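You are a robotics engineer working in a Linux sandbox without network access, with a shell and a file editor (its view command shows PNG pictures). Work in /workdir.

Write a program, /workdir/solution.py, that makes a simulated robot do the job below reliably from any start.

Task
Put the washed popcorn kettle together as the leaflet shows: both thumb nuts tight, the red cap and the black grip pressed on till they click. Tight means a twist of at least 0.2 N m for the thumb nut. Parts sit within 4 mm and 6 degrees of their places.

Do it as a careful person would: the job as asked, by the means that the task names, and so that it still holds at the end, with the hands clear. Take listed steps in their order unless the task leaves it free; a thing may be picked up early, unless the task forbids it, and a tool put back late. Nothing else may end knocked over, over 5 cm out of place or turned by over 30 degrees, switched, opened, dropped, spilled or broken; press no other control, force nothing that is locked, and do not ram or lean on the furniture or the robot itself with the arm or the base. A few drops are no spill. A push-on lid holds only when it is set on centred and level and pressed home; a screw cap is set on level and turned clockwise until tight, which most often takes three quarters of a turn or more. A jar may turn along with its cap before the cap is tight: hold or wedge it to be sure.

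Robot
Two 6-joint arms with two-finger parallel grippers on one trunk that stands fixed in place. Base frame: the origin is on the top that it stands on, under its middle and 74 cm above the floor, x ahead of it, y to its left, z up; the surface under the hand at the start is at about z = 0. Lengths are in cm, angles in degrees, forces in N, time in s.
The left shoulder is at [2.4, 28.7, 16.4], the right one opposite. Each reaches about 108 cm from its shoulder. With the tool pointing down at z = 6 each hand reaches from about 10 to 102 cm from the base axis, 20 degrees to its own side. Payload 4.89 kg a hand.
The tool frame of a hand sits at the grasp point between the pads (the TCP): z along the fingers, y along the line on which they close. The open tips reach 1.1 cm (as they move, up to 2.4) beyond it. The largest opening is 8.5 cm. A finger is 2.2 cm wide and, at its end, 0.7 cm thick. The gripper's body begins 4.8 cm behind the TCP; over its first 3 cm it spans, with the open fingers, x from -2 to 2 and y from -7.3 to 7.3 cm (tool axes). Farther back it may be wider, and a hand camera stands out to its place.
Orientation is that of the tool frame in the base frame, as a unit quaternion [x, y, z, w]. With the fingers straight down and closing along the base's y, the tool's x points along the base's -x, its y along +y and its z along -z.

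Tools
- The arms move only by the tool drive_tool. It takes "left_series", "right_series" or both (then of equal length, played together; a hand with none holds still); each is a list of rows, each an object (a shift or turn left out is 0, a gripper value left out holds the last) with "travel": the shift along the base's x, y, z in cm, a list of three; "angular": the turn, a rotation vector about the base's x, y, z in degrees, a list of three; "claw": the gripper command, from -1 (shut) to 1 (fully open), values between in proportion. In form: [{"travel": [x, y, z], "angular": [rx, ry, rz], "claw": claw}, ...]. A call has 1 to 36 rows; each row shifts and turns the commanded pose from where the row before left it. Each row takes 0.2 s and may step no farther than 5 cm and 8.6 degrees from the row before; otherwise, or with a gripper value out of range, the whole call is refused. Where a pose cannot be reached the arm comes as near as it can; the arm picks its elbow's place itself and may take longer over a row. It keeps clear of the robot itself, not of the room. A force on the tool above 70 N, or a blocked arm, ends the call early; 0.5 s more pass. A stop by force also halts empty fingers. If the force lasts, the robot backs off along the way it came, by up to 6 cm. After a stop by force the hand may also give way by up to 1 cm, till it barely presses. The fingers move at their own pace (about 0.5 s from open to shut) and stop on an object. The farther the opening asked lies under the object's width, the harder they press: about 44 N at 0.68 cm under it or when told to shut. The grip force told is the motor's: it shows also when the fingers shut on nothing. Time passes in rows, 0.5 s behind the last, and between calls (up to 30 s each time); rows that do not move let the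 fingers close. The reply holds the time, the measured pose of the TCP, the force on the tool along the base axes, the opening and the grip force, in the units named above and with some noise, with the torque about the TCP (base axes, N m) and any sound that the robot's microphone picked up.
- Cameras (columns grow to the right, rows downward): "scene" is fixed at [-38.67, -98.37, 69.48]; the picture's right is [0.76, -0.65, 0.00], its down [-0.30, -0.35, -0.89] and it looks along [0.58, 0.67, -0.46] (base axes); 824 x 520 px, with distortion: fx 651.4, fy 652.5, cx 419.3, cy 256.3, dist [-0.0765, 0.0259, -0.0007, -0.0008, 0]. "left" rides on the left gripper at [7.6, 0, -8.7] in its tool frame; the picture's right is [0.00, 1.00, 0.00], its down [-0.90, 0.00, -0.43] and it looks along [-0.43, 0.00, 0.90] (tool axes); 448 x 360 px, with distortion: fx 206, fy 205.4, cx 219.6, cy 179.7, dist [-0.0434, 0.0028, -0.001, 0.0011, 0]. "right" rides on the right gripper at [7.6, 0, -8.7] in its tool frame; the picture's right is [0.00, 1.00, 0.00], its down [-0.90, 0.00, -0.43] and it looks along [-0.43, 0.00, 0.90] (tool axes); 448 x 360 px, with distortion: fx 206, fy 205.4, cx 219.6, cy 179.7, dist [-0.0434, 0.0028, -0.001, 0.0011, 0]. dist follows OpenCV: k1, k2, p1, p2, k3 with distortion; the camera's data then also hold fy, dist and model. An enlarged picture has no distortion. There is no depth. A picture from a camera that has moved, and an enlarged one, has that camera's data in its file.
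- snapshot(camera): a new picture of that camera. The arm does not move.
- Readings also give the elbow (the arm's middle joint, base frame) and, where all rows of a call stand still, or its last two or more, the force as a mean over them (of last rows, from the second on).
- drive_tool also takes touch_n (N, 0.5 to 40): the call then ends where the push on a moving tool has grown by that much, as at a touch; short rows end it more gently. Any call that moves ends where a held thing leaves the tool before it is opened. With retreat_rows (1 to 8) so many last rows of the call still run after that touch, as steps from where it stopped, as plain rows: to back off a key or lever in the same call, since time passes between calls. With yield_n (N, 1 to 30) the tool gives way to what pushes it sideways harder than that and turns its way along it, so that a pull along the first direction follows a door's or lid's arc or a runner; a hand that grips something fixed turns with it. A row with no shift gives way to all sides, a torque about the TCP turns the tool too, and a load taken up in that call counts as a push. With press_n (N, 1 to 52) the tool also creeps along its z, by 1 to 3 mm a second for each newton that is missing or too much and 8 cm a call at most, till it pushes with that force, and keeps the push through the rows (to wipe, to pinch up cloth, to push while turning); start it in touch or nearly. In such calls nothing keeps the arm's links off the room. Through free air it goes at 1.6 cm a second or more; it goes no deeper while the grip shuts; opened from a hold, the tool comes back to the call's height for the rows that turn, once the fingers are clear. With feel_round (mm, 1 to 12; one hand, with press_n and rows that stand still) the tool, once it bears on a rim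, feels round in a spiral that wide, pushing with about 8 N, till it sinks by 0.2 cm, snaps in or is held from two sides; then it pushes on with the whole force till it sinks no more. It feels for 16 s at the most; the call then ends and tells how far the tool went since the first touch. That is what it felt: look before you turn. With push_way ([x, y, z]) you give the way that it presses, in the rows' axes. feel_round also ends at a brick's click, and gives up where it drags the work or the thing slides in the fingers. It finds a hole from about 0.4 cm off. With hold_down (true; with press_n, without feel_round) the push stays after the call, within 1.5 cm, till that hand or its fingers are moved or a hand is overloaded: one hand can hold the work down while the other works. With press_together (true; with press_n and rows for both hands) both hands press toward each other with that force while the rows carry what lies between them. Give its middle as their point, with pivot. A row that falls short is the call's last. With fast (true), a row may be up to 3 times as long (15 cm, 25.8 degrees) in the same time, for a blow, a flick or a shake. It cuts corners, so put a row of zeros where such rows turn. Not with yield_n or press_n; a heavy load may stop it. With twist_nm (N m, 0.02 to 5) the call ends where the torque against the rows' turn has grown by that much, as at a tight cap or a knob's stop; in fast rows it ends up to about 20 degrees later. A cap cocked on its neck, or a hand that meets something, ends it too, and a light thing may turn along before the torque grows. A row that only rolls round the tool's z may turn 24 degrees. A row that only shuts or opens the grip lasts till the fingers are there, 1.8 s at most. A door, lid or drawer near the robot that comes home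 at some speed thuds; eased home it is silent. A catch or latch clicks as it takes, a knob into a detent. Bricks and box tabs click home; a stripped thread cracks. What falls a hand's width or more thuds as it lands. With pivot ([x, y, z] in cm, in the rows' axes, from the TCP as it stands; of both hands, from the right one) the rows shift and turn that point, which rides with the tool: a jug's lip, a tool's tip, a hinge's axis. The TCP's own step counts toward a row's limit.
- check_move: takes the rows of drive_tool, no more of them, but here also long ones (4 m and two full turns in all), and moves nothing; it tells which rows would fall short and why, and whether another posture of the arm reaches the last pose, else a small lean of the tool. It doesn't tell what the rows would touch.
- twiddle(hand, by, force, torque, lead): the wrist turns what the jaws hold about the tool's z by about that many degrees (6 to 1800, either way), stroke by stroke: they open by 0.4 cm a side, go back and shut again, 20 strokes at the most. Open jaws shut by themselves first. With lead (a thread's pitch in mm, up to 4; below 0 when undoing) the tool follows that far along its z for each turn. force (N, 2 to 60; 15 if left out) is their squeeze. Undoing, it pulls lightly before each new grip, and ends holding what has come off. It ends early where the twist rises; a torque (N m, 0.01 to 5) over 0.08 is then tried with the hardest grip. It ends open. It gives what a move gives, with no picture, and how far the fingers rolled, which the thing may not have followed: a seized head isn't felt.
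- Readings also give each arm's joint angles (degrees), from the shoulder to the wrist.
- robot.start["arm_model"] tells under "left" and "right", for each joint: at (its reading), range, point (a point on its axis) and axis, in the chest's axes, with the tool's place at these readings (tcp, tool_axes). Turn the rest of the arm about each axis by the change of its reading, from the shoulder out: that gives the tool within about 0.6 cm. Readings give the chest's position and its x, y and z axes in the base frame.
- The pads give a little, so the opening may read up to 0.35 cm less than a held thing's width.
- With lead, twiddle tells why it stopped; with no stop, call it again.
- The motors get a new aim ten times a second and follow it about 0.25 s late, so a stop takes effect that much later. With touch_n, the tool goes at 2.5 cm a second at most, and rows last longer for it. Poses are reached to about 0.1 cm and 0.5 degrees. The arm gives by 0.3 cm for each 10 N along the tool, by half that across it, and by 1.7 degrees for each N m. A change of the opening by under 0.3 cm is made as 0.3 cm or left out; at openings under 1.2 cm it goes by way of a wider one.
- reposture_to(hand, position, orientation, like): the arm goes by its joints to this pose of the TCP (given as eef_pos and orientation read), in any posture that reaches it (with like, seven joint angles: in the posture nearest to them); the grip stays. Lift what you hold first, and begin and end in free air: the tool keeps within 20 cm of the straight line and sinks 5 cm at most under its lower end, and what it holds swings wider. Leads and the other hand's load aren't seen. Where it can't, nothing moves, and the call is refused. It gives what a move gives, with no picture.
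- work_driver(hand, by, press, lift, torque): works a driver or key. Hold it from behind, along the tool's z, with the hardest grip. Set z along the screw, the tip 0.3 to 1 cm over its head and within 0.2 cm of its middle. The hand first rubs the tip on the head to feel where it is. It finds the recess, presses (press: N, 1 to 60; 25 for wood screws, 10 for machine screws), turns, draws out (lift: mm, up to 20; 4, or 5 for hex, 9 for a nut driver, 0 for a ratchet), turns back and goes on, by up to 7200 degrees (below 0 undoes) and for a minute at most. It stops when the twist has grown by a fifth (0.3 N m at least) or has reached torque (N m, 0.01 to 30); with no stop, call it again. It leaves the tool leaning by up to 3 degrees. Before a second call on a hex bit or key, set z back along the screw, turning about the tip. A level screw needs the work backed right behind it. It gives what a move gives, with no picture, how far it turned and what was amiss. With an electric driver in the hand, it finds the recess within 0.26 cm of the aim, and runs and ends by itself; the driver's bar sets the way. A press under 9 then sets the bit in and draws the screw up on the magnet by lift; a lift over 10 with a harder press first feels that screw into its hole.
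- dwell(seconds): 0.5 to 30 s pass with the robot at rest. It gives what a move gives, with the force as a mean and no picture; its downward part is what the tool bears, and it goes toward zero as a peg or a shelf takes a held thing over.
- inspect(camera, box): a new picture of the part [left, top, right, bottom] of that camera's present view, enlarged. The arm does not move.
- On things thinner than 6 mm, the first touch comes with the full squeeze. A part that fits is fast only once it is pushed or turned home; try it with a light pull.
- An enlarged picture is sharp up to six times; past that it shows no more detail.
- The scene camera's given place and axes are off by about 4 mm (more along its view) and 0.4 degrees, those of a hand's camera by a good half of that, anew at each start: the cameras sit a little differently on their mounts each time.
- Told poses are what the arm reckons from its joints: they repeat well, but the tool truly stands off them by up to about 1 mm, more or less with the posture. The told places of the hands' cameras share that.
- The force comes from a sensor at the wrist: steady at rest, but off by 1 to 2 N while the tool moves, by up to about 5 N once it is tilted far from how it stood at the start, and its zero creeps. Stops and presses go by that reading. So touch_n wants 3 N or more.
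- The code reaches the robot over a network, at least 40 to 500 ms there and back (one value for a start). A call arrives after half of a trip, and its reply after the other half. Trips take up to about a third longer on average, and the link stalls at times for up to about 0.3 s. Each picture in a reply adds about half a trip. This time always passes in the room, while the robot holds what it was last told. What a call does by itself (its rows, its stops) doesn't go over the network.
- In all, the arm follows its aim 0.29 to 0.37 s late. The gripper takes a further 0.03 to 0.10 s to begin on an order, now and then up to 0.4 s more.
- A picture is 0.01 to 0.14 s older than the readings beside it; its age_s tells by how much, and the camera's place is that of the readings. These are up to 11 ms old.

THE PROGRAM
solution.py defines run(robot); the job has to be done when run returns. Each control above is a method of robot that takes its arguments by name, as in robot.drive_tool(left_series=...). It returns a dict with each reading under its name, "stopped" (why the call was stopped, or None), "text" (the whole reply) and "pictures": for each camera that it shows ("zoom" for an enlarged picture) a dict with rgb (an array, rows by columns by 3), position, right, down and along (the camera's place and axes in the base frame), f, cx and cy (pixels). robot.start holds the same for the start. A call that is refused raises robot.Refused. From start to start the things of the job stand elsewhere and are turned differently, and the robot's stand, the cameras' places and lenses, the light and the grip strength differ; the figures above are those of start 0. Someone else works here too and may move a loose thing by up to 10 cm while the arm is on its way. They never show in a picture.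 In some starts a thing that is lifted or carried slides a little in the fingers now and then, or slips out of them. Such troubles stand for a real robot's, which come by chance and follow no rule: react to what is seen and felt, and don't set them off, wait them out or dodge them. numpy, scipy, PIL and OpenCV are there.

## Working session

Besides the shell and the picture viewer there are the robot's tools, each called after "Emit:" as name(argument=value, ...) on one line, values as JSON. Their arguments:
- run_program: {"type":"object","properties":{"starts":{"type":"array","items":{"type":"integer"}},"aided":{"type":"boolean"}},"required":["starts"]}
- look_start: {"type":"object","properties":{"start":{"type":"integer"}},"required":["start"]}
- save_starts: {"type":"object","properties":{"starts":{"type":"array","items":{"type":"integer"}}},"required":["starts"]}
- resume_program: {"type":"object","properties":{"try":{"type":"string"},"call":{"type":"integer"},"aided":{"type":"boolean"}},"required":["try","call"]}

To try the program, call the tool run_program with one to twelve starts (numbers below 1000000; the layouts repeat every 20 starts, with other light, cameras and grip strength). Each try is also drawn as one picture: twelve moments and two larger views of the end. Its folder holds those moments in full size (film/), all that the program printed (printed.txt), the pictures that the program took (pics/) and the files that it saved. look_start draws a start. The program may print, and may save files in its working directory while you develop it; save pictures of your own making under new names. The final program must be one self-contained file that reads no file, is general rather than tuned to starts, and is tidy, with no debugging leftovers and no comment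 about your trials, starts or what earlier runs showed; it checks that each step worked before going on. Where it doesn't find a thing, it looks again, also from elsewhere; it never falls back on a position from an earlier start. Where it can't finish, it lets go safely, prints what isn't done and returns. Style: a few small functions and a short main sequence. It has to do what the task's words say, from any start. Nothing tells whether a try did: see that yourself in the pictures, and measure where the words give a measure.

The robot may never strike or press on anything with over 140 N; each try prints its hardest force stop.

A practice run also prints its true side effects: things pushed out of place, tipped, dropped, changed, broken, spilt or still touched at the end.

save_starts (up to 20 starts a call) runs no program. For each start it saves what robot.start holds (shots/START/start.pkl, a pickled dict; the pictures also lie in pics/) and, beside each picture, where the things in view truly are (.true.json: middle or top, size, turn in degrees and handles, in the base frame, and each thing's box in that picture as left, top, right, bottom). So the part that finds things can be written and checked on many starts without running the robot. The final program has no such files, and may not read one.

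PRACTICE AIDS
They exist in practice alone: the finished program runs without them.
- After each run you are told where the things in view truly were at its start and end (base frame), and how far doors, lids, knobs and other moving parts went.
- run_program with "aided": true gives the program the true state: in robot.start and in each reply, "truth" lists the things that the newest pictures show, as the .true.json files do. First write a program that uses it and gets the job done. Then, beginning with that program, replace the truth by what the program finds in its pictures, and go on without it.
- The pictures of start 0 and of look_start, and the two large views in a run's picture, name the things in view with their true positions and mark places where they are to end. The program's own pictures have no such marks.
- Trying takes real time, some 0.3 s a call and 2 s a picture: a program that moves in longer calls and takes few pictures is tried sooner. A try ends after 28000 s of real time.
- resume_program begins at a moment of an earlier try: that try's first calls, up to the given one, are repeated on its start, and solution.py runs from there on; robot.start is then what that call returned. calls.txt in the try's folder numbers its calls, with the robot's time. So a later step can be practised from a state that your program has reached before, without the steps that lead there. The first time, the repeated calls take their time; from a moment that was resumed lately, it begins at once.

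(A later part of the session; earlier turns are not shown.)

Emit:
run_program(starts=[155,156,157,158,159,160,161,162,163,164,165,166])

```text
start 155: the program ran to its end; ended at 1443 s after 621 calls; force stops 0; side effects: none; picture: runs/041_start155/film.png
truly, at the start (base frame, cm): inner pot middle [51.5, 27.2, 4.1], turned -155.0 degrees; stirrer middle [30.6, -25.8, 6.3], turned -85.0 degrees; crossbar middle [47.0, -24.3, 1.7], turned -85.0 degrees; spacer middle [36.7, -47.6, 0.8], turned 105.0 degrees; spacer middle [8.1, -6.5, 0.8], turned 89.0 degrees; half lid middle [10.2, 22.5, 1.5], turned -109.0 degrees; shaft bush middle [40.5, -36.8, 0.7], turned -31.0 degrees; drive gear middle [44.7, 43.6, 0.8], turned 93.0 degrees; thumb nut middle [15.2, -33.5, 0.8], turned -155.0 degrees; thumb nut middle [33.9, -38.3, 0.8], turned 34.0 degrees; shaft cap middle [5.8, -19.1, 0.9], turned 171.0 degrees; handle grip middle [27.6, 54.3, 1.3], turned -104.0 degrees; kettle leaflet middle [63.8, -26.7, 13.3], turned -90.0 degrees; wooden rest middle [47.0, -24.3, 0.7], turned -85.0 degrees; kettle shell middle [32.2, 3.0, 6.2], turned -90.0 degrees; pod stand leaflet middle [88.6, 32.0, 13.3], turned 90.0 degrees
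truly, at the end (base frame, cm): inner pot middle [34.9, 3.0, 6.3], turned -110.0 degrees; stirrer middle [34.9, 3.0, 8.8], turned -91.0 degrees; crossbar middle [35.0, 3.0, 10.8], turned -91.0 degrees; half lid middle [29.9, 3.0, 11.2], turned -91.0 degrees; half lid middle [39.8, 2.9, 11.2], turned 90.0 degrees; shaft bush middle [34.9, 3.0, 11.8], turned 5.0 degrees; drive gear middle [34.9, 3.0, 13.3], turned 89.0 degrees; thumb nut middle [34.9, -7.4, 11.8], turned 45.0 degrees; thumb nut middle [35.0, 13.4, 11.8], turned -79.0 degrees; shaft cap middle [34.9, 3.0, 15.0], turned -160.0 degrees; handle grip middle [22.0, 3.1, 10.3], turned 60.0 degrees
The kettle is put together.

start 156: the program ran to its end; ended at 1146 s after 606 calls; force stops 0; side effects: none; picture: runs/041_start156/film.png
truly, at the start (base frame, cm): inner pot middle [50.9, 29.6, 4.1], turned -98.0 degrees; stirrer middle [31.1, -22.8, 6.3], turned 64.0 degrees; crossbar middle [45.5, -24.0, 1.7], turned -90.0 degrees; half lid middle [9.4, 15.3, 1.5], turned 35.0 degrees; spacer middle [42.6, -39.6, 0.8], turned 40.0 degrees; half lid middle [32.3, 26.3, 1.5], turned -84.0 degrees; shaft bush middle [36.4, -41.4, 0.7], turned 170.0 degrees; drive gear middle [22.7, 44.7, 0.8], turned -16.0 degrees; thumb nut middle [50.6, -42.3, 0.8], turned 136.0 degrees; thumb nut middle [49.7, -49.5, 0.8], turned 130.0 degrees; handle grip middle [32.3, 40.7, 1.3], turned 165.0 degrees; kettle leaflet middle [64.2, -25.0, 13.3], turned -88.0 degrees; kettle shell middle [32.2, 3.0, 6.2], turned -90.0 degrees; wooden rest middle [45.5, -24.0, 0.7], turned -90.0 degrees; pod stand leaflet middle [88.6, 32.0, 13.3], turned 90.0 degrees
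truly, at the end (base frame, cm): inner pot middle [35.0, 2.9, 6.3], turned -98.0 degrees; stirrer middle [35.0, 3.0, 8.8], turned 89.0 degrees; crossbar middle [35.0, 3.0, 10.8], turned -90.0 degrees; spacer middle [34.9, -7.4, 9.8], turned 169.0 degrees; half lid middle [39.8, 2.9, 11.2], turned 90.0 degrees; half lid middle [30.0, 3.0, 11.2], turned -91.0 degrees; shaft bush middle [35.1, 3.0, 11.8], turned 94.0 degrees; drive gear middle [35.0, 3.0, 13.3], turned -1.0 degrees; thumb nut middle [34.9, -7.4, 11.8], turned 143.0 degrees; thumb nut middle [35.0, 13.4, 11.8], turned 167.0 degrees; shaft cap middle [35.0, 3.0, 15.0], turned 63.0 degrees; handle grip middle [21.9, 3.1, 10.3], turned 60.0 degrees
The kettle is put together.

start 157: the program ran to its end; ended at 1288 s after 674 calls; force stops 0; side effects: none; picture: runs/041_start157/film.png
truly, at the start (base frame, cm): inner pot middle [47.6, 31.3, 4.1], turned -13.0 degrees; stirrer middle [26.1, -20.1, 6.3], turned -33.0 degrees; crossbar middle [45.5, -24.0, 1.7], turned -90.0 degrees; spacer middle [38.8, -25.7, 0.8], turned -179.0 degrees; half lid middle [8.3, 17.5, 1.5], turned 159.0 degrees; spacer middle [37.4, -40.3, 0.8], turned -51.0 degrees; half lid middle [30.4, 28.1, 1.5], turned -69.0 degrees; thumb nut middle [27.4, -38.2, 0.8], turned -137.0 degrees; shaft cap middle [32.9, -39.4, 0.9], turned -31.0 degrees; handle grip middle [37.2, 52.1, 1.3], turned -86.0 degrees; kettle leaflet middle [63.9, -24.0, 13.3], turned -90.0 degrees; wooden rest middle [45.5, -24.0, 0.7], turned -90.0 degrees; kettle shell middle [32.2, 3.0, 6.2], turned -90.0 degrees; decaf pod carton middle [85.5, -19.0, 5.0], turned 95.0 degrees; lungo pod carton middle [85.5, -30.0, 5.0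], turned 88.0 degrees
truly, at the end (base frame, cm): inner pot middle [35.1, 3.0, 6.3], turned -12.0 degrees; stirrer middle [35.1, 3.0, 8.8], turned 0.0 degrees; crossbar middle [35.0, 3.0, 10.8], turned -90.0 degrees; spacer middle [34.9, -7.3, 9.8], turned -104.0 degrees; half lid middle [40.0, 3.0, 11.2], turned 89.0 degrees; spacer middle [35.0, 13.3, 9.8], turned -156.0 degrees; half lid middle [30.1, 3.0, 11.2], turned -90.0 degrees; drive gear middle [35.1, 3.0, 13.3], turned 90.0 degrees; thumb nut middle [35.0, 13.4, 11.8], turned 125.0 degrees; thumb nut middle [34.9, -7.4, 11.8], turned 88.0 degrees; shaft cap middle [35.1, 3.0, 15.0], turned -105.0 degrees; handle grip middle [22.0, 3.0, 10.3], turned 76.0 degrees
The kettle is put together.

start 158: the program ran to its end; ended at 1315 s after 698 calls; force stops 0; side effects: none; picture: runs/041_start158/film.png
truly, at the start (base frame, cm): inner pot middle [48.9, 24.6, 4.1], turned -2.0 degrees; stirrer middle [24.1, -23.3, 6.3], turned 81.0 degrees; crossbar middle [46.9, -25.1, 1.7], turned -83.0 degrees; spacer middle [37.5, -21.6, 0.8], turned -114.0 degrees; half lid middle [14.9, 23.4, 1.5], turned -175.0 degrees; spacer middle [38.8, -15.8, 0.8], turned 163.0 degrees; half lid middle [30.3, 26.3, 1.5], turned -105.0 degrees; shaft bush middle [37.2, -41.1, 0.7], turned -92.0 degrees; drive gear middle [18.7, 45.2, 0.8], turned -45.0 degrees; thumb nut middle [38.4, -45.7, 0.8], turned -12.0 degrees; thumb nut middle [25.9, -36.9, 0.8], turned 147.0 degrees; shaft cap middle [6.4, -30.3, 0.9], turned -63.0 degrees; handle grip middle [47.0, 50.3, 1.3], turned -72.0 degrees; kettle leaflet middle [63.0, -25.4, 13.3], turned -89.0 degrees; wooden rest middle [46.9, -25.1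, 0.7], turned -83.0 degrees; kettle shell middle [32.2, 3.0, 6.2], turned -90.0 degrees
truly, at the end (base frame, cm): inner pot middle [35.0, 3.0, 6.3], turned 28.0 degrees; stirrer middle [35.0, 3.0, 8.8], turned 89.0 degrees; crossbar middle [34.9, 2.9, 10.8], turned 90.0 degrees; spacer middle [35.1, 13.3, 9.8], turned -53.0 degrees; half lid middle [39.9, 2.9, 11.2], turned 90.0 degrees; spacer middle [34.9, -7.5, 9.8], turned -151.0 degrees; half lid middle [30.0, 3.0, 11.2], turned -91.0 degrees; shaft bush middle [35.0, 3.0, 11.8], turned -168.0 degrees; drive gear middle [35.0, 3.0, 13.3], turned -1.0 degrees; thumb nut middle [34.9, -7.4, 11.8], turned -126.0 degrees; thumb nut middle [35.0, 13.4, 11.8], turned 42.0 degrees; shaft cap middle [35.0, 3.0, 15.0], turned 162.0 degrees; handle grip middle [22.0, 3.1, 10.3], turned -53.0 degrees
thumb nut: the fingers did not get it
thumb nut: it is not where it was seen
black grip: it sits askew
The kettle is put together.

start 159: the program ran to its end; ended at 1193 s after 599 calls; force stops 0; side effects: none; picture: runs/041_start159/film.png
truly, at the start (base frame, cm): inner pot middle [58.2, 18.6, 4.1], turned 31.0 degrees; stirrer middle [26.3, -26.2, 6.3], turned -95.0 degrees; crossbar middle [46.1, -30.4, 1.7], turned -91.0 degrees; spacer middle [10.3, -20.7, 0.8], turned 175.0 degrees; half lid middle [19.6, 20.2, 1.5], turned 94.0 degrees; spacer middle [15.1, -7.5, 0.8], turned 76.0 degrees; half lid middle [36.8, 22.9, 1.5], turned -90.0 degrees; shaft bush middle [25.6, -41.8, 0.7], turned -40.0 degrees; drive gear middle [19.1, 44.6, 0.8], turned 139.0 degrees; thumb nut middle [31.6, -40.5, 0.8], turned -121.0 degrees; thumb nut middle [42.0, -45.5, 0.8], turned -107.0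 degrees; shaft cap middle [21.2, -41.2, 0.9], turned 58.0 degrees; kettle leaflet middle [63.6, -34.2, 13.3], turned -90.0 degrees; pod stand leaflet middle [88.6, 27.0, 13.3], turned 90.0 degrees; wooden rest middle [46.1, -30.4, 0.7], turned -91.0 degrees; kettle shell middle [32.2, -2.0, 6.2], turned -90.0 degrees
truly, at the end (base frame, cm): inner pot middle [35.0, -2.1, 6.3], turned -14.0 degrees; stirrer middle [35.0, -2.0, 8.8], turned -91.0 degrees; crossbar middle [35.0, -2.0, 10.8], turned 90.0 degrees; spacer middle [35.1, 8.4, 9.8], turned 54.0 degrees; half lid middle [30.0, -2.0, 11.2], turned -90.0 degrees; spacer middle [34.9, -12.4, 9.8], turned 92.0 degrees; half lid middle [39.8, -2.1, 11.2], turned 90.0 degrees; shaft bush middle [35.0, -2.1, 11.8], turned -85.0 degrees; drive gear middle [35.0, -2.0, 13.3], turned 90.0 degrees; thumb nut middle [35.0, 8.4, 11.8], turned 143.0 degrees; thumb nut middle [34.9, -12.4, 11.8], turned -84.0 degrees; shaft cap middle [35.0, -2.0, 15.0], turned -16.0 degrees; handle grip middle [22.0, -1.9, 10.3], turned 59.0 degrees
The kettle is put together.

start 160: the program ran to its end; ended at 1430 s after 643 calls; force stops 0; side effects: none; picture: runs/041_start160/film.png
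truly, at the start (base frame, cm): inner pot middle [54.0, 12.7, 4.1], turned -177.0 degrees; stirrer middle [29.0, -25.0, 6.3], turned -65.0 degrees; crossbar middle [46.3, -32.7, 1.7], turned -91.0 degrees; spacer middle [34.2, -45.7, 0.8], turned 179.0 degrees; half lid middle [21.1, 32.3, 1.5], turned -81.0 degrees; spacer middle [17.4, -18.5, 0.8], turned 4.0 degrees; half lid middle [36.2, 25.0, 1.5], turned -83.0 degrees; shaft bush middle [36.5, -39.2, 0.7], turned 169.0 degrees; drive gear middle [35.5, 45.9, 0.8], turned 143.0 degrees; thumb nut middle [26.9, -37.7, 0.8], turned -99.0 degrees; shaft cap middle [28.6, -46.0, 0.9], turned 119.0 degrees; handle grip middle [15.3, 5.6, 1.3], turned 49.0 degrees; kettle leaflet middle [62.4, -26.1, 13.3], turned -92.0 degrees; wooden rest middle [46.3, -32.7, 0.7], turned -91.0 degrees; kettle shell middle [32.2, -2.0, 6.2], turned -90.0 degrees; lungo pod carton middle [85.5, -35.0, 5.0], turned 88.0 degrees
truly, at the end (base frame, cm): inner pot middle [34.9, -2.1, 6.3], turned 153.0 degrees; stirrer middle [34.9, -2.1, 8.8], turned -91.0 degrees; crossbar middle [35.0, -2.1, 10.8], turned 90.0 degrees; half lid middle [30.0, -2.1, 11.2], turned -91.0 degrees; spacer middle [34.9, -12.5, 9.8], turned -27.0 degrees; half lid middle [39.8, -2.1, 11.2], turned 89.0 degrees; shaft bush middle [35.0, -2.1, 11.8], turned 112.0 degrees; drive gear middle [34.9, -2.2, 13.3], turned 179.0 degrees; thumb nut middle [35.0, 8.3, 11.8], turned 164.0 degrees; thumb nut middle [34.8, -12.5, 11.8], turned -127.0 degrees; shaft cap middle [34.9, -2.1, 15.0], turned 43.0 degrees; handle grip middle [21.9, -1.9, 10.3], turned 74.0 degrees
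thumb nut: the fingers did not get it
thumb nut: it is not where it was seen
The kettle is put together.

start 161: the program ran to its end; ended at 1232 s after 610 calls; force stops 0; side effects: none; picture: runs/041_start161/film.png
truly, at the start (base frame, cm): inner pot middle [54.5, 17.1, 4.1], turned -172.0 degrees; stirrer middle [29.0, -30.0, 6.3], turned -65.0 degrees; crossbar middle [46.2, -32.3, 1.7], turned -111.0 degrees; spacer middle [10.9, -18.2, 0.8], turned 79.0 degrees; half lid middle [4.4, 16.9, 1.5], turned 112.0 degrees; spacer middle [14.5, -22.3, 0.8], turned 140.0 degrees; half lid middle [21.2, 15.7, 1.5], turned -49.0 degrees; shaft bush middle [38.5, -47.0, 0.7], turned -174.0 degrees; drive gear middle [40.3, 43.0, 0.8], turned 79.0 degrees; thumb nut middle [45.7, -54.6, 0.8], turned -97.0 degrees; thumb nut middle [4.4, -30.3, 0.8], turned 173.0 degrees; shaft cap middle [20.2, -44.7, 0.9], turned -143.0 degrees; handle grip middle [25.5, 36.6, 1.3], turned -111.0 degrees; pod stand leaflet middle [88.6, 22.0, 13.3], turned 90.0 degrees
truly, at the end (base frame, cm): inner pot middle [34.9, -7.0, 6.3], turned 158.0 degrees; stirrer middle [34.9, -7.0, 8.8], turned -91.0 degrees; crossbar middle [35.0, -7.0, 10.8], turned -91.0 degrees; spacer middle [35.0, 3.4, 9.8], turned 18.0 degrees; half lid middle [30.1, -7.0, 11.2], turned -90.0 degrees; spacer middle [34.9, -17.4, 9.8], turned 20.0 degrees; half lid middle [39.9, -7.0, 11.2], turned 89.0 degrees; drive gear middle [34.9, -7.0, 13.3], turned 179.0 degrees; thumb nut middle [35.0, 3.4, 11.8], turned -121.0 degrees; thumb nut middle [34.9, -17.4, 11.8], turned 13.0 degrees; shaft cap middle [34.9, -7.0, 15.0], turned 141.0 degrees; handle grip middle [22.0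, -6.9, 10.3], turned -74.0 degrees
thumb nut: the fingers did not get it
thumb nut: it is not where it was seen
The kettle is put together.

start 162: the program ran to its end; ended at 1234 s after 627 calls; force stops 0; side effects: none; picture: runs/041_start162/film.png
truly, at the start (base frame, cm): inner pot middle [53.8, 26.6, 4.1], turned 84.0 degrees; stirrer middle [24.5, -26.9, 6.3], turned -11.0 degrees; crossbar middle [44.9, -22.3, 1.7], turned -85.0 degrees; spacer middle [4.2, -26.2, 0.8], turned 118.0 degrees; half lid middle [33.6, 24.7, 1.5], turned 99.0 degrees; spacer middle [37.3, -26.2, 0.8], turned -18.0 degrees; half lid middle [43.1, 43.2, 1.5], turned 164.0 degrees; shaft bush middle [22.7, -46.8, 0.7], turned 66.0 degrees; thumb nut middle [28.3, -40.5, 0.8], turned -166.0 degrees; thumb nut middle [33.2, -11.9, 0.8], turned -82.0 degrees; shaft cap middle [33.8, -42.3, 0.9], turned 128.0 degrees; handle grip middle [11.0, 12.7, 1.3], turned 116.0 degrees; kettle leaflet middle [63.3, -30.0, 13.3], turned -92.0 degrees; wooden rest middle [44.9, -22.3, 0.7], turned -85.0 degrees; pod stand leaflet middle [88.6, 32.0, 13.3], turned 90.0 degrees; kettle shell middle [32.2, 3.0, 6.2], turned -90.0 degrees
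truly, at the end (base frame, cm): inner pot middle [35.0, 3.0, 6.3], turned 129.0 degrees; stirrer middle [35.0, 3.0, 8.8], turned 0.0 degrees; crossbar middle [34.9, 3.0, 10.8], turned -90.0 degrees; spacer middle [34.9, -7.4, 9.8], turned 86.0 degrees; half lid middle [39.9, 3.0, 11.2], turned 90.0 degrees; spacer middle [35.0, 13.4, 9.8], turned -34.0 degrees; half lid middle [30.0, 3.0, 11.2], turned -91.0 degrees; drive gear middle [35.0, 3.0, 13.3], turned 90.0 degrees; thumb nut middle [35.0, 13.4, 11.8], turned 97.0 degrees; thumb nut middle [34.9, -7.4, 11.8], turned -91.0 degrees; shaft cap middle [35.0, 3.0, 15.0], turned 52.0 degrees; handle grip middle [22.0, 3.0, 10.3], turned -60.0 degrees
spacer: the fingers did not get it
spacer: it is not where it was seen
The kettle is put together.

start 163: the program ran to its end; ended at 1313 s after 590 calls; force stops 0; side effects: none; picture: runs/041_start163/film.png
truly, at the start (base frame, cm): inner pot middle [57.3, 24.3, 4.1], turned 98.0 degrees; stirrer middle [23.9, -18.9, 6.3], turned 85.0 degrees; crossbar middle [43.1, -25.6, 1.7], turned -88.0 degrees; spacer middle [24.4, -42.7, 0.8], turned -16.0 degrees; half lid middle [20.9, 29.9, 1.5], turned -162.0 degrees; spacer middle [8.9, -8.9, 0.8], turned -145.0 degrees; half lid middle [41.2, 30.4, 1.5], turned 95.0 degrees; shaft bush middle [13.9, -28.0, 0.7], turned -172.0 degrees; drive gear middle [19.4, 40.6, 0.8], turned -165.0 degrees; thumb nut middle [35.7, -22.0, 0.8], turned 146.0 degrees; thumb nut middle [28.6, -41.4, 0.8], turned -169.0 degrees; shaft cap middle [33.0, -36.4, 0.9], turned -129.0 degrees; handle grip middle [36.6, 45.7, 1.3], turned -61.0 degrees; kettle leaflet middle [62.5, -26.8, 13.3], turned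 -95.0 degrees; wooden rest middle [43.1, -25.6, 0.7], turned -88.0 degrees; pod stand leaflet middle [88.6, 32.0, 13.3], turned 90.0 degrees
truly, at the end (base frame, cm): inner pot middle [34.9, 3.0, 6.3], turned 128.0 degrees; stirrer middle [35.0, 3.0, 8.8], turned 89.0 degrees; crossbar middle [35.0, 3.1, 10.8], turned -90.0 degrees; half lid middle [39.9, 3.0, 11.2], turned 90.0 degrees; spacer middle [34.9, -7.3, 9.8], turned -129.0 degrees; half lid middle [30.1, 3.0, 11.2], turned -91.0 degrees; shaft bush middle [35.0, 3.1, 11.8], turned 82.0 degrees; drive gear middle [34.9, 3.1, 13.3], turned 179.0 degrees; thumb nut middle [34.9, -7.4, 11.8], turned 168.0 degrees; thumb nut middle [35.0, 13.4, 11.8], turned 88.0 degrees; shaft cap middle [35.0, 3.0, 15.0], turned 140.0 degrees; handle grip middle [22.0, 3.1, 10.3], turned 61.0 degrees
The kettle is put together.

start 164: the program ran to its end; ended at 1272 s after 621 calls; force stops 0; side effects: none; picture: runs/041_start164/film.png
truly, at the start (base frame, cm): inner pot middle [54.1, 20.8, 4.1], turned 141.0 degrees; stirrer middle [21.6, -35.1, 6.3], turned 9.0 degrees; crossbar middle [48.5, -36.2, 1.7], turned -95.0 degrees; spacer middle [17.6, -4.4, 0.8], turned 107.0 degrees; half lid middle [11.3, 22.7, 1.5], turned 65.0 degrees; spacer middle [33.9, -25.4, 0.8], turned 61.0 degrees; half lid middle [35.1, 22.4, 1.5], turned -73.0 degrees; shaft bush middle [30.1, -61.6, 0.7], turned -117.0 degrees; drive gear middle [38.3, 37.1, 0.8], turned 131.0 degrees; thumb nut middle [5.2, -8.8, 0.8], turned 55.0 degrees; thumb nut middle [27.7, -47.4, 0.8], turned 71.0 degrees; shaft cap middle [33.4, -38.9, 0.9], turned 30.0 degrees; handle grip middle [23.7, 17.1, 1.3], turned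 20.0 degrees; kettle leaflet middle [63.9, -34.0, 13.3], turned -90.0 degrees; kettle shell middle [32.2, -7.0, 6.2], turned -90.0 degrees; wooden rest middle [48.5, -36.2, 0.7], turned -95.0 degrees
truly, at the end (base frame, cm): inner pot middle [35.0, -7.1, 6.3], turned 111.0 degrees; stirrer middle [35.0, -7.1, 8.8], turned -90.0 degrees; crossbar middle [35.0, -7.0, 10.8], turned 90.0 degrees; spacer middle [34.9, -17.4, 9.8], turned -41.0 degrees; half lid middle [30.0, -7.1, 11.2], turned -90.0 degrees; spacer middle [35.0, 3.4, 9.8], turned 111.0 degrees; half lid middle [39.8, -7.0, 11.2], turned 90.0 degrees; drive gear middle [35.0, -7.1, 13.3], turned 180.0 degrees; thumb nut middle [34.9, -17.4, 11.8], turned -17.0 degrees; thumb nut middle [35.0, 3.4, 11.8], turned 0.0 degrees; shaft cap middle [35.0, -7.1, 15.0], turned -75.0 degrees; handle grip middle [22.0, -7.0, 10.3], turned 60.0 degrees
The kettle is put together.

start 165: the program ran to its end; ended at 1354 s after 721 calls; force stops 0; side effects: none; picture: runs/041_start165/film.png
truly, at the start (base frame, cm): inner pot middle [55.8, 8.1, 4.1], turned -80.0 degrees; stirrer middle [22.0, -41.2, 6.3], turned 166.0 degrees; crossbar middle [40.3, -29.9, 1.7], turned -90.0 degrees; spacer middle [45.7, -46.4, 0.8], turned -165.0 degrees; half lid middle [7.3, 27.2, 1.5], turned -155.0 degrees; half lid middle [27.3, 20.8, 1.5], turned -79.0 degrees; shaft bush middle [31.9, -56.7, 0.7], turned 76.0 degrees; drive gear middle [40.0, 31.9, 0.8], turned 169.0 degrees; thumb nut middle [20.0, -58.3, 0.8], turned -86.0 degrees; thumb nut middle [28.2, -27.3, 0.8], turned -11.0 degrees; shaft cap middle [42.0, -8.0, 0.9], turned 80.0 degrees; handle grip middle [20.0, 39.1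, 1.3], turned -20.0 degrees; kettle leaflet middle [59.7, -24.8, 13.3], turned -90.0 degrees; ristretto pod carton middle [80.5, -46.0, 5.0], turned 93.0 degrees; lungo pod carton middle [80.5, -35.0, 5.0], turned 88.0 degrees; kettle shell middle [27.2, -2.0, 6.2], turned -90.0 degrees
truly, at the end (base frame, cm): inner pot middle [30.0, -2.1, 6.3], turned -110.0 degrees; stirrer middle [30.0, -2.1, 8.8], turned 89.0 degrees; crossbar middle [29.9, -2.0, 10.8], turned 90.0 degrees; half lid middle [34.8, -2.1, 11.2], turned 90.0 degrees; spacer middle [29.9, -12.4, 9.8], turned -6.0 degrees; half lid middle [25.0, -2.0, 11.2], turned -91.0 degrees; drive gear middle [30.0, -2.1, 13.3], turned 179.0 degrees; thumb nut middle [29.9, -12.4, 11.8], turned -134.0 degrees; thumb nut middle [30.0, 8.4, 11.8], turned -47.0 degrees; shaft cap middle [30.0, -2.1, 15.0], turned 95.0 degrees; handle grip middle [16.9, -2.0, 10.3], turned -97.0 degrees
thumb nut: the right arm was stopped on its way
thumb nut: there is no way to its seat
half lid: the left arm was stopped on its way
black grip: there is no way to its seat
The kettle is put together.

start 166: the program ran to its end; ended at 1214 s after 592 calls; force stops 0; side effects: none; picture: runs/041_start166/film.png
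truly, at the start (base frame, cm): inner pot middle [61.8, 17.5, 4.1], turned 23.0 degrees; stirrer middle [26.0, -34.1, 6.3], turned 100.0 degrees; crossbar middle [43.9, -36.0, 1.7], turned -82.0 degrees; spacer middle [37.8, -46.7, 0.8], turned -157.0 degrees; half lid middle [3.2, 14.2, 1.5], turned -160.0 degrees; spacer middle [50.5, -50.3, 0.8], turned 14.0 degrees; half lid middle [41.5, 20.1, 1.5], turned -64.0 degrees; shaft bush middle [18.2, -48.7, 0.7], turned -83.0 degrees; drive gear middle [35.2, 35.5, 0.8], turned -50.0 degrees; thumb nut middle [55.1, -7.6, 0.8], turned 10.0 degrees; thumb nut middle [27.3, -49.0, 0.8], turned 21.0 degrees; shaft cap middle [38.3, -52.1, 0.9], turned 164.0 degrees; handle grip middle [25.3, 33.0, 1.3], turned 69.0 degrees; kettle leaflet middle [64.3, -38.5, 13.3], turned -89.0 degrees; wooden rest middle [43.9, -36.0, 0.7], turned -82.0 degrees; kettle shell middle [32.2, -7.0, 6.2], turned -90.0 degrees
truly, at the end (base frame, cm): inner pot middle [35.0, -7.1, 6.3], turned -22.0 degrees; stirrer middle [35.0, -7.0, 8.8], turned 0.0 degrees; crossbar middle [35.0, -7.0, 10.8], turned 90.0 degrees; half lid middle [30.0, -7.0, 11.2], turned -90.0 degrees; spacer middle [34.9, -17.4, 9.8], turned 118.0 degrees; half lid middle [39.9, -7.1, 11.2], turned 90.0 degrees; drive gear middle [35.0, -7.0, 13.3], turned 0.0 degrees; thumb nut middle [35.1, 3.4, 11.8], turned 64.0 degrees; thumb nut middle [34.8, -17.4, 11.8], turned -92.0 degrees; shaft cap middle [35.0, -7.0, 15.0], turned 89.0 degrees; handle grip middle [21.9, -6.9, 10.3], turned 60.0 degrees
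thumb nut: the fingers did not get it
thumb nut: it is not where it was seen
The kettle is put together.
```

```bash
cd /workdir && md5sum solution.py && wc -l solution.py && grep -n "tilt_of" -r solution.py src *.py tools 2>/dev/null; ls; ls runs | tail -15; ls runs/041_start165; cat runs/041_start165/printed.txt
```

```text
030a8948e2775f9d81dad1590ab4eb3a  solution.py
1467 solution.py
solution.py:70:def tilt_of(frame):
src/a_base.py:70:def tilt_of(frame):
mock.py:30:    LOG.append('%s:%s%d/%d'%(thing.kind.name.split()[-1][:4],arm.side[0],180-tilt_of(tool),180-tilt_of(inv(arm.hold)))); return True
mock2.py:21:            out='%d %-10s %s tilt %3.0f yaw %4.0f:'%(n,k.name,xy.round(),tilt_of(thing.pose),yaw_of(thing.pose@pose(turn=(0,-90,0))) if 30<tilt_of(thing.pose)<100 else 0); t0=time.time()
mock2.py:26:                out+=' %s%d/%d(%d)'%(arm.side[0],round(180-tilt_of(tool)),round(180-tilt_of(place@inv(hold))),len(opts))
mock2.py:28:                out+='->%s t%d'%(place[:2,3].round(),round(tilt_of(place))); thing.pose=goal.place
mock3.py:23:                out+=' %s%d/%d'%(arm.side[0],round(180-tilt_of(tool)),round(180-tilt_of(place@inv(hold))))
mock3.py:25:                out+='->%s t%d'%(place[:2,3].round(),round(tilt_of(place))); thing.pose=goal.place
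solution.py:70:def tilt_of(frame):
build.py
dev.py
devr.py
devs.py
devv.py
ed.py
exp
kin.py
layouts.json
lib0.py
mklay.py
mock.py
mock2.py
mock3.py
mont.py
offline.py
pics
runs
shots
solution.py
src
src_old
start0
sumr.sh
040_start150
040_start153
040_start154
041_start155
041_start156
041_start157
041_start158
041_start159
041_start160
041_start161
041_start162
041_start163
041_start164
041_start165
041_start166
calls.txt
film
film.png
pics
printed.txt
solution.py
thumb nut: the right arm was stopped on its way
thumb nut: there is no way to its seat
half lid: the left arm was stopped on its way
black grip: there is no way to its seat
The kettle is put together.
```

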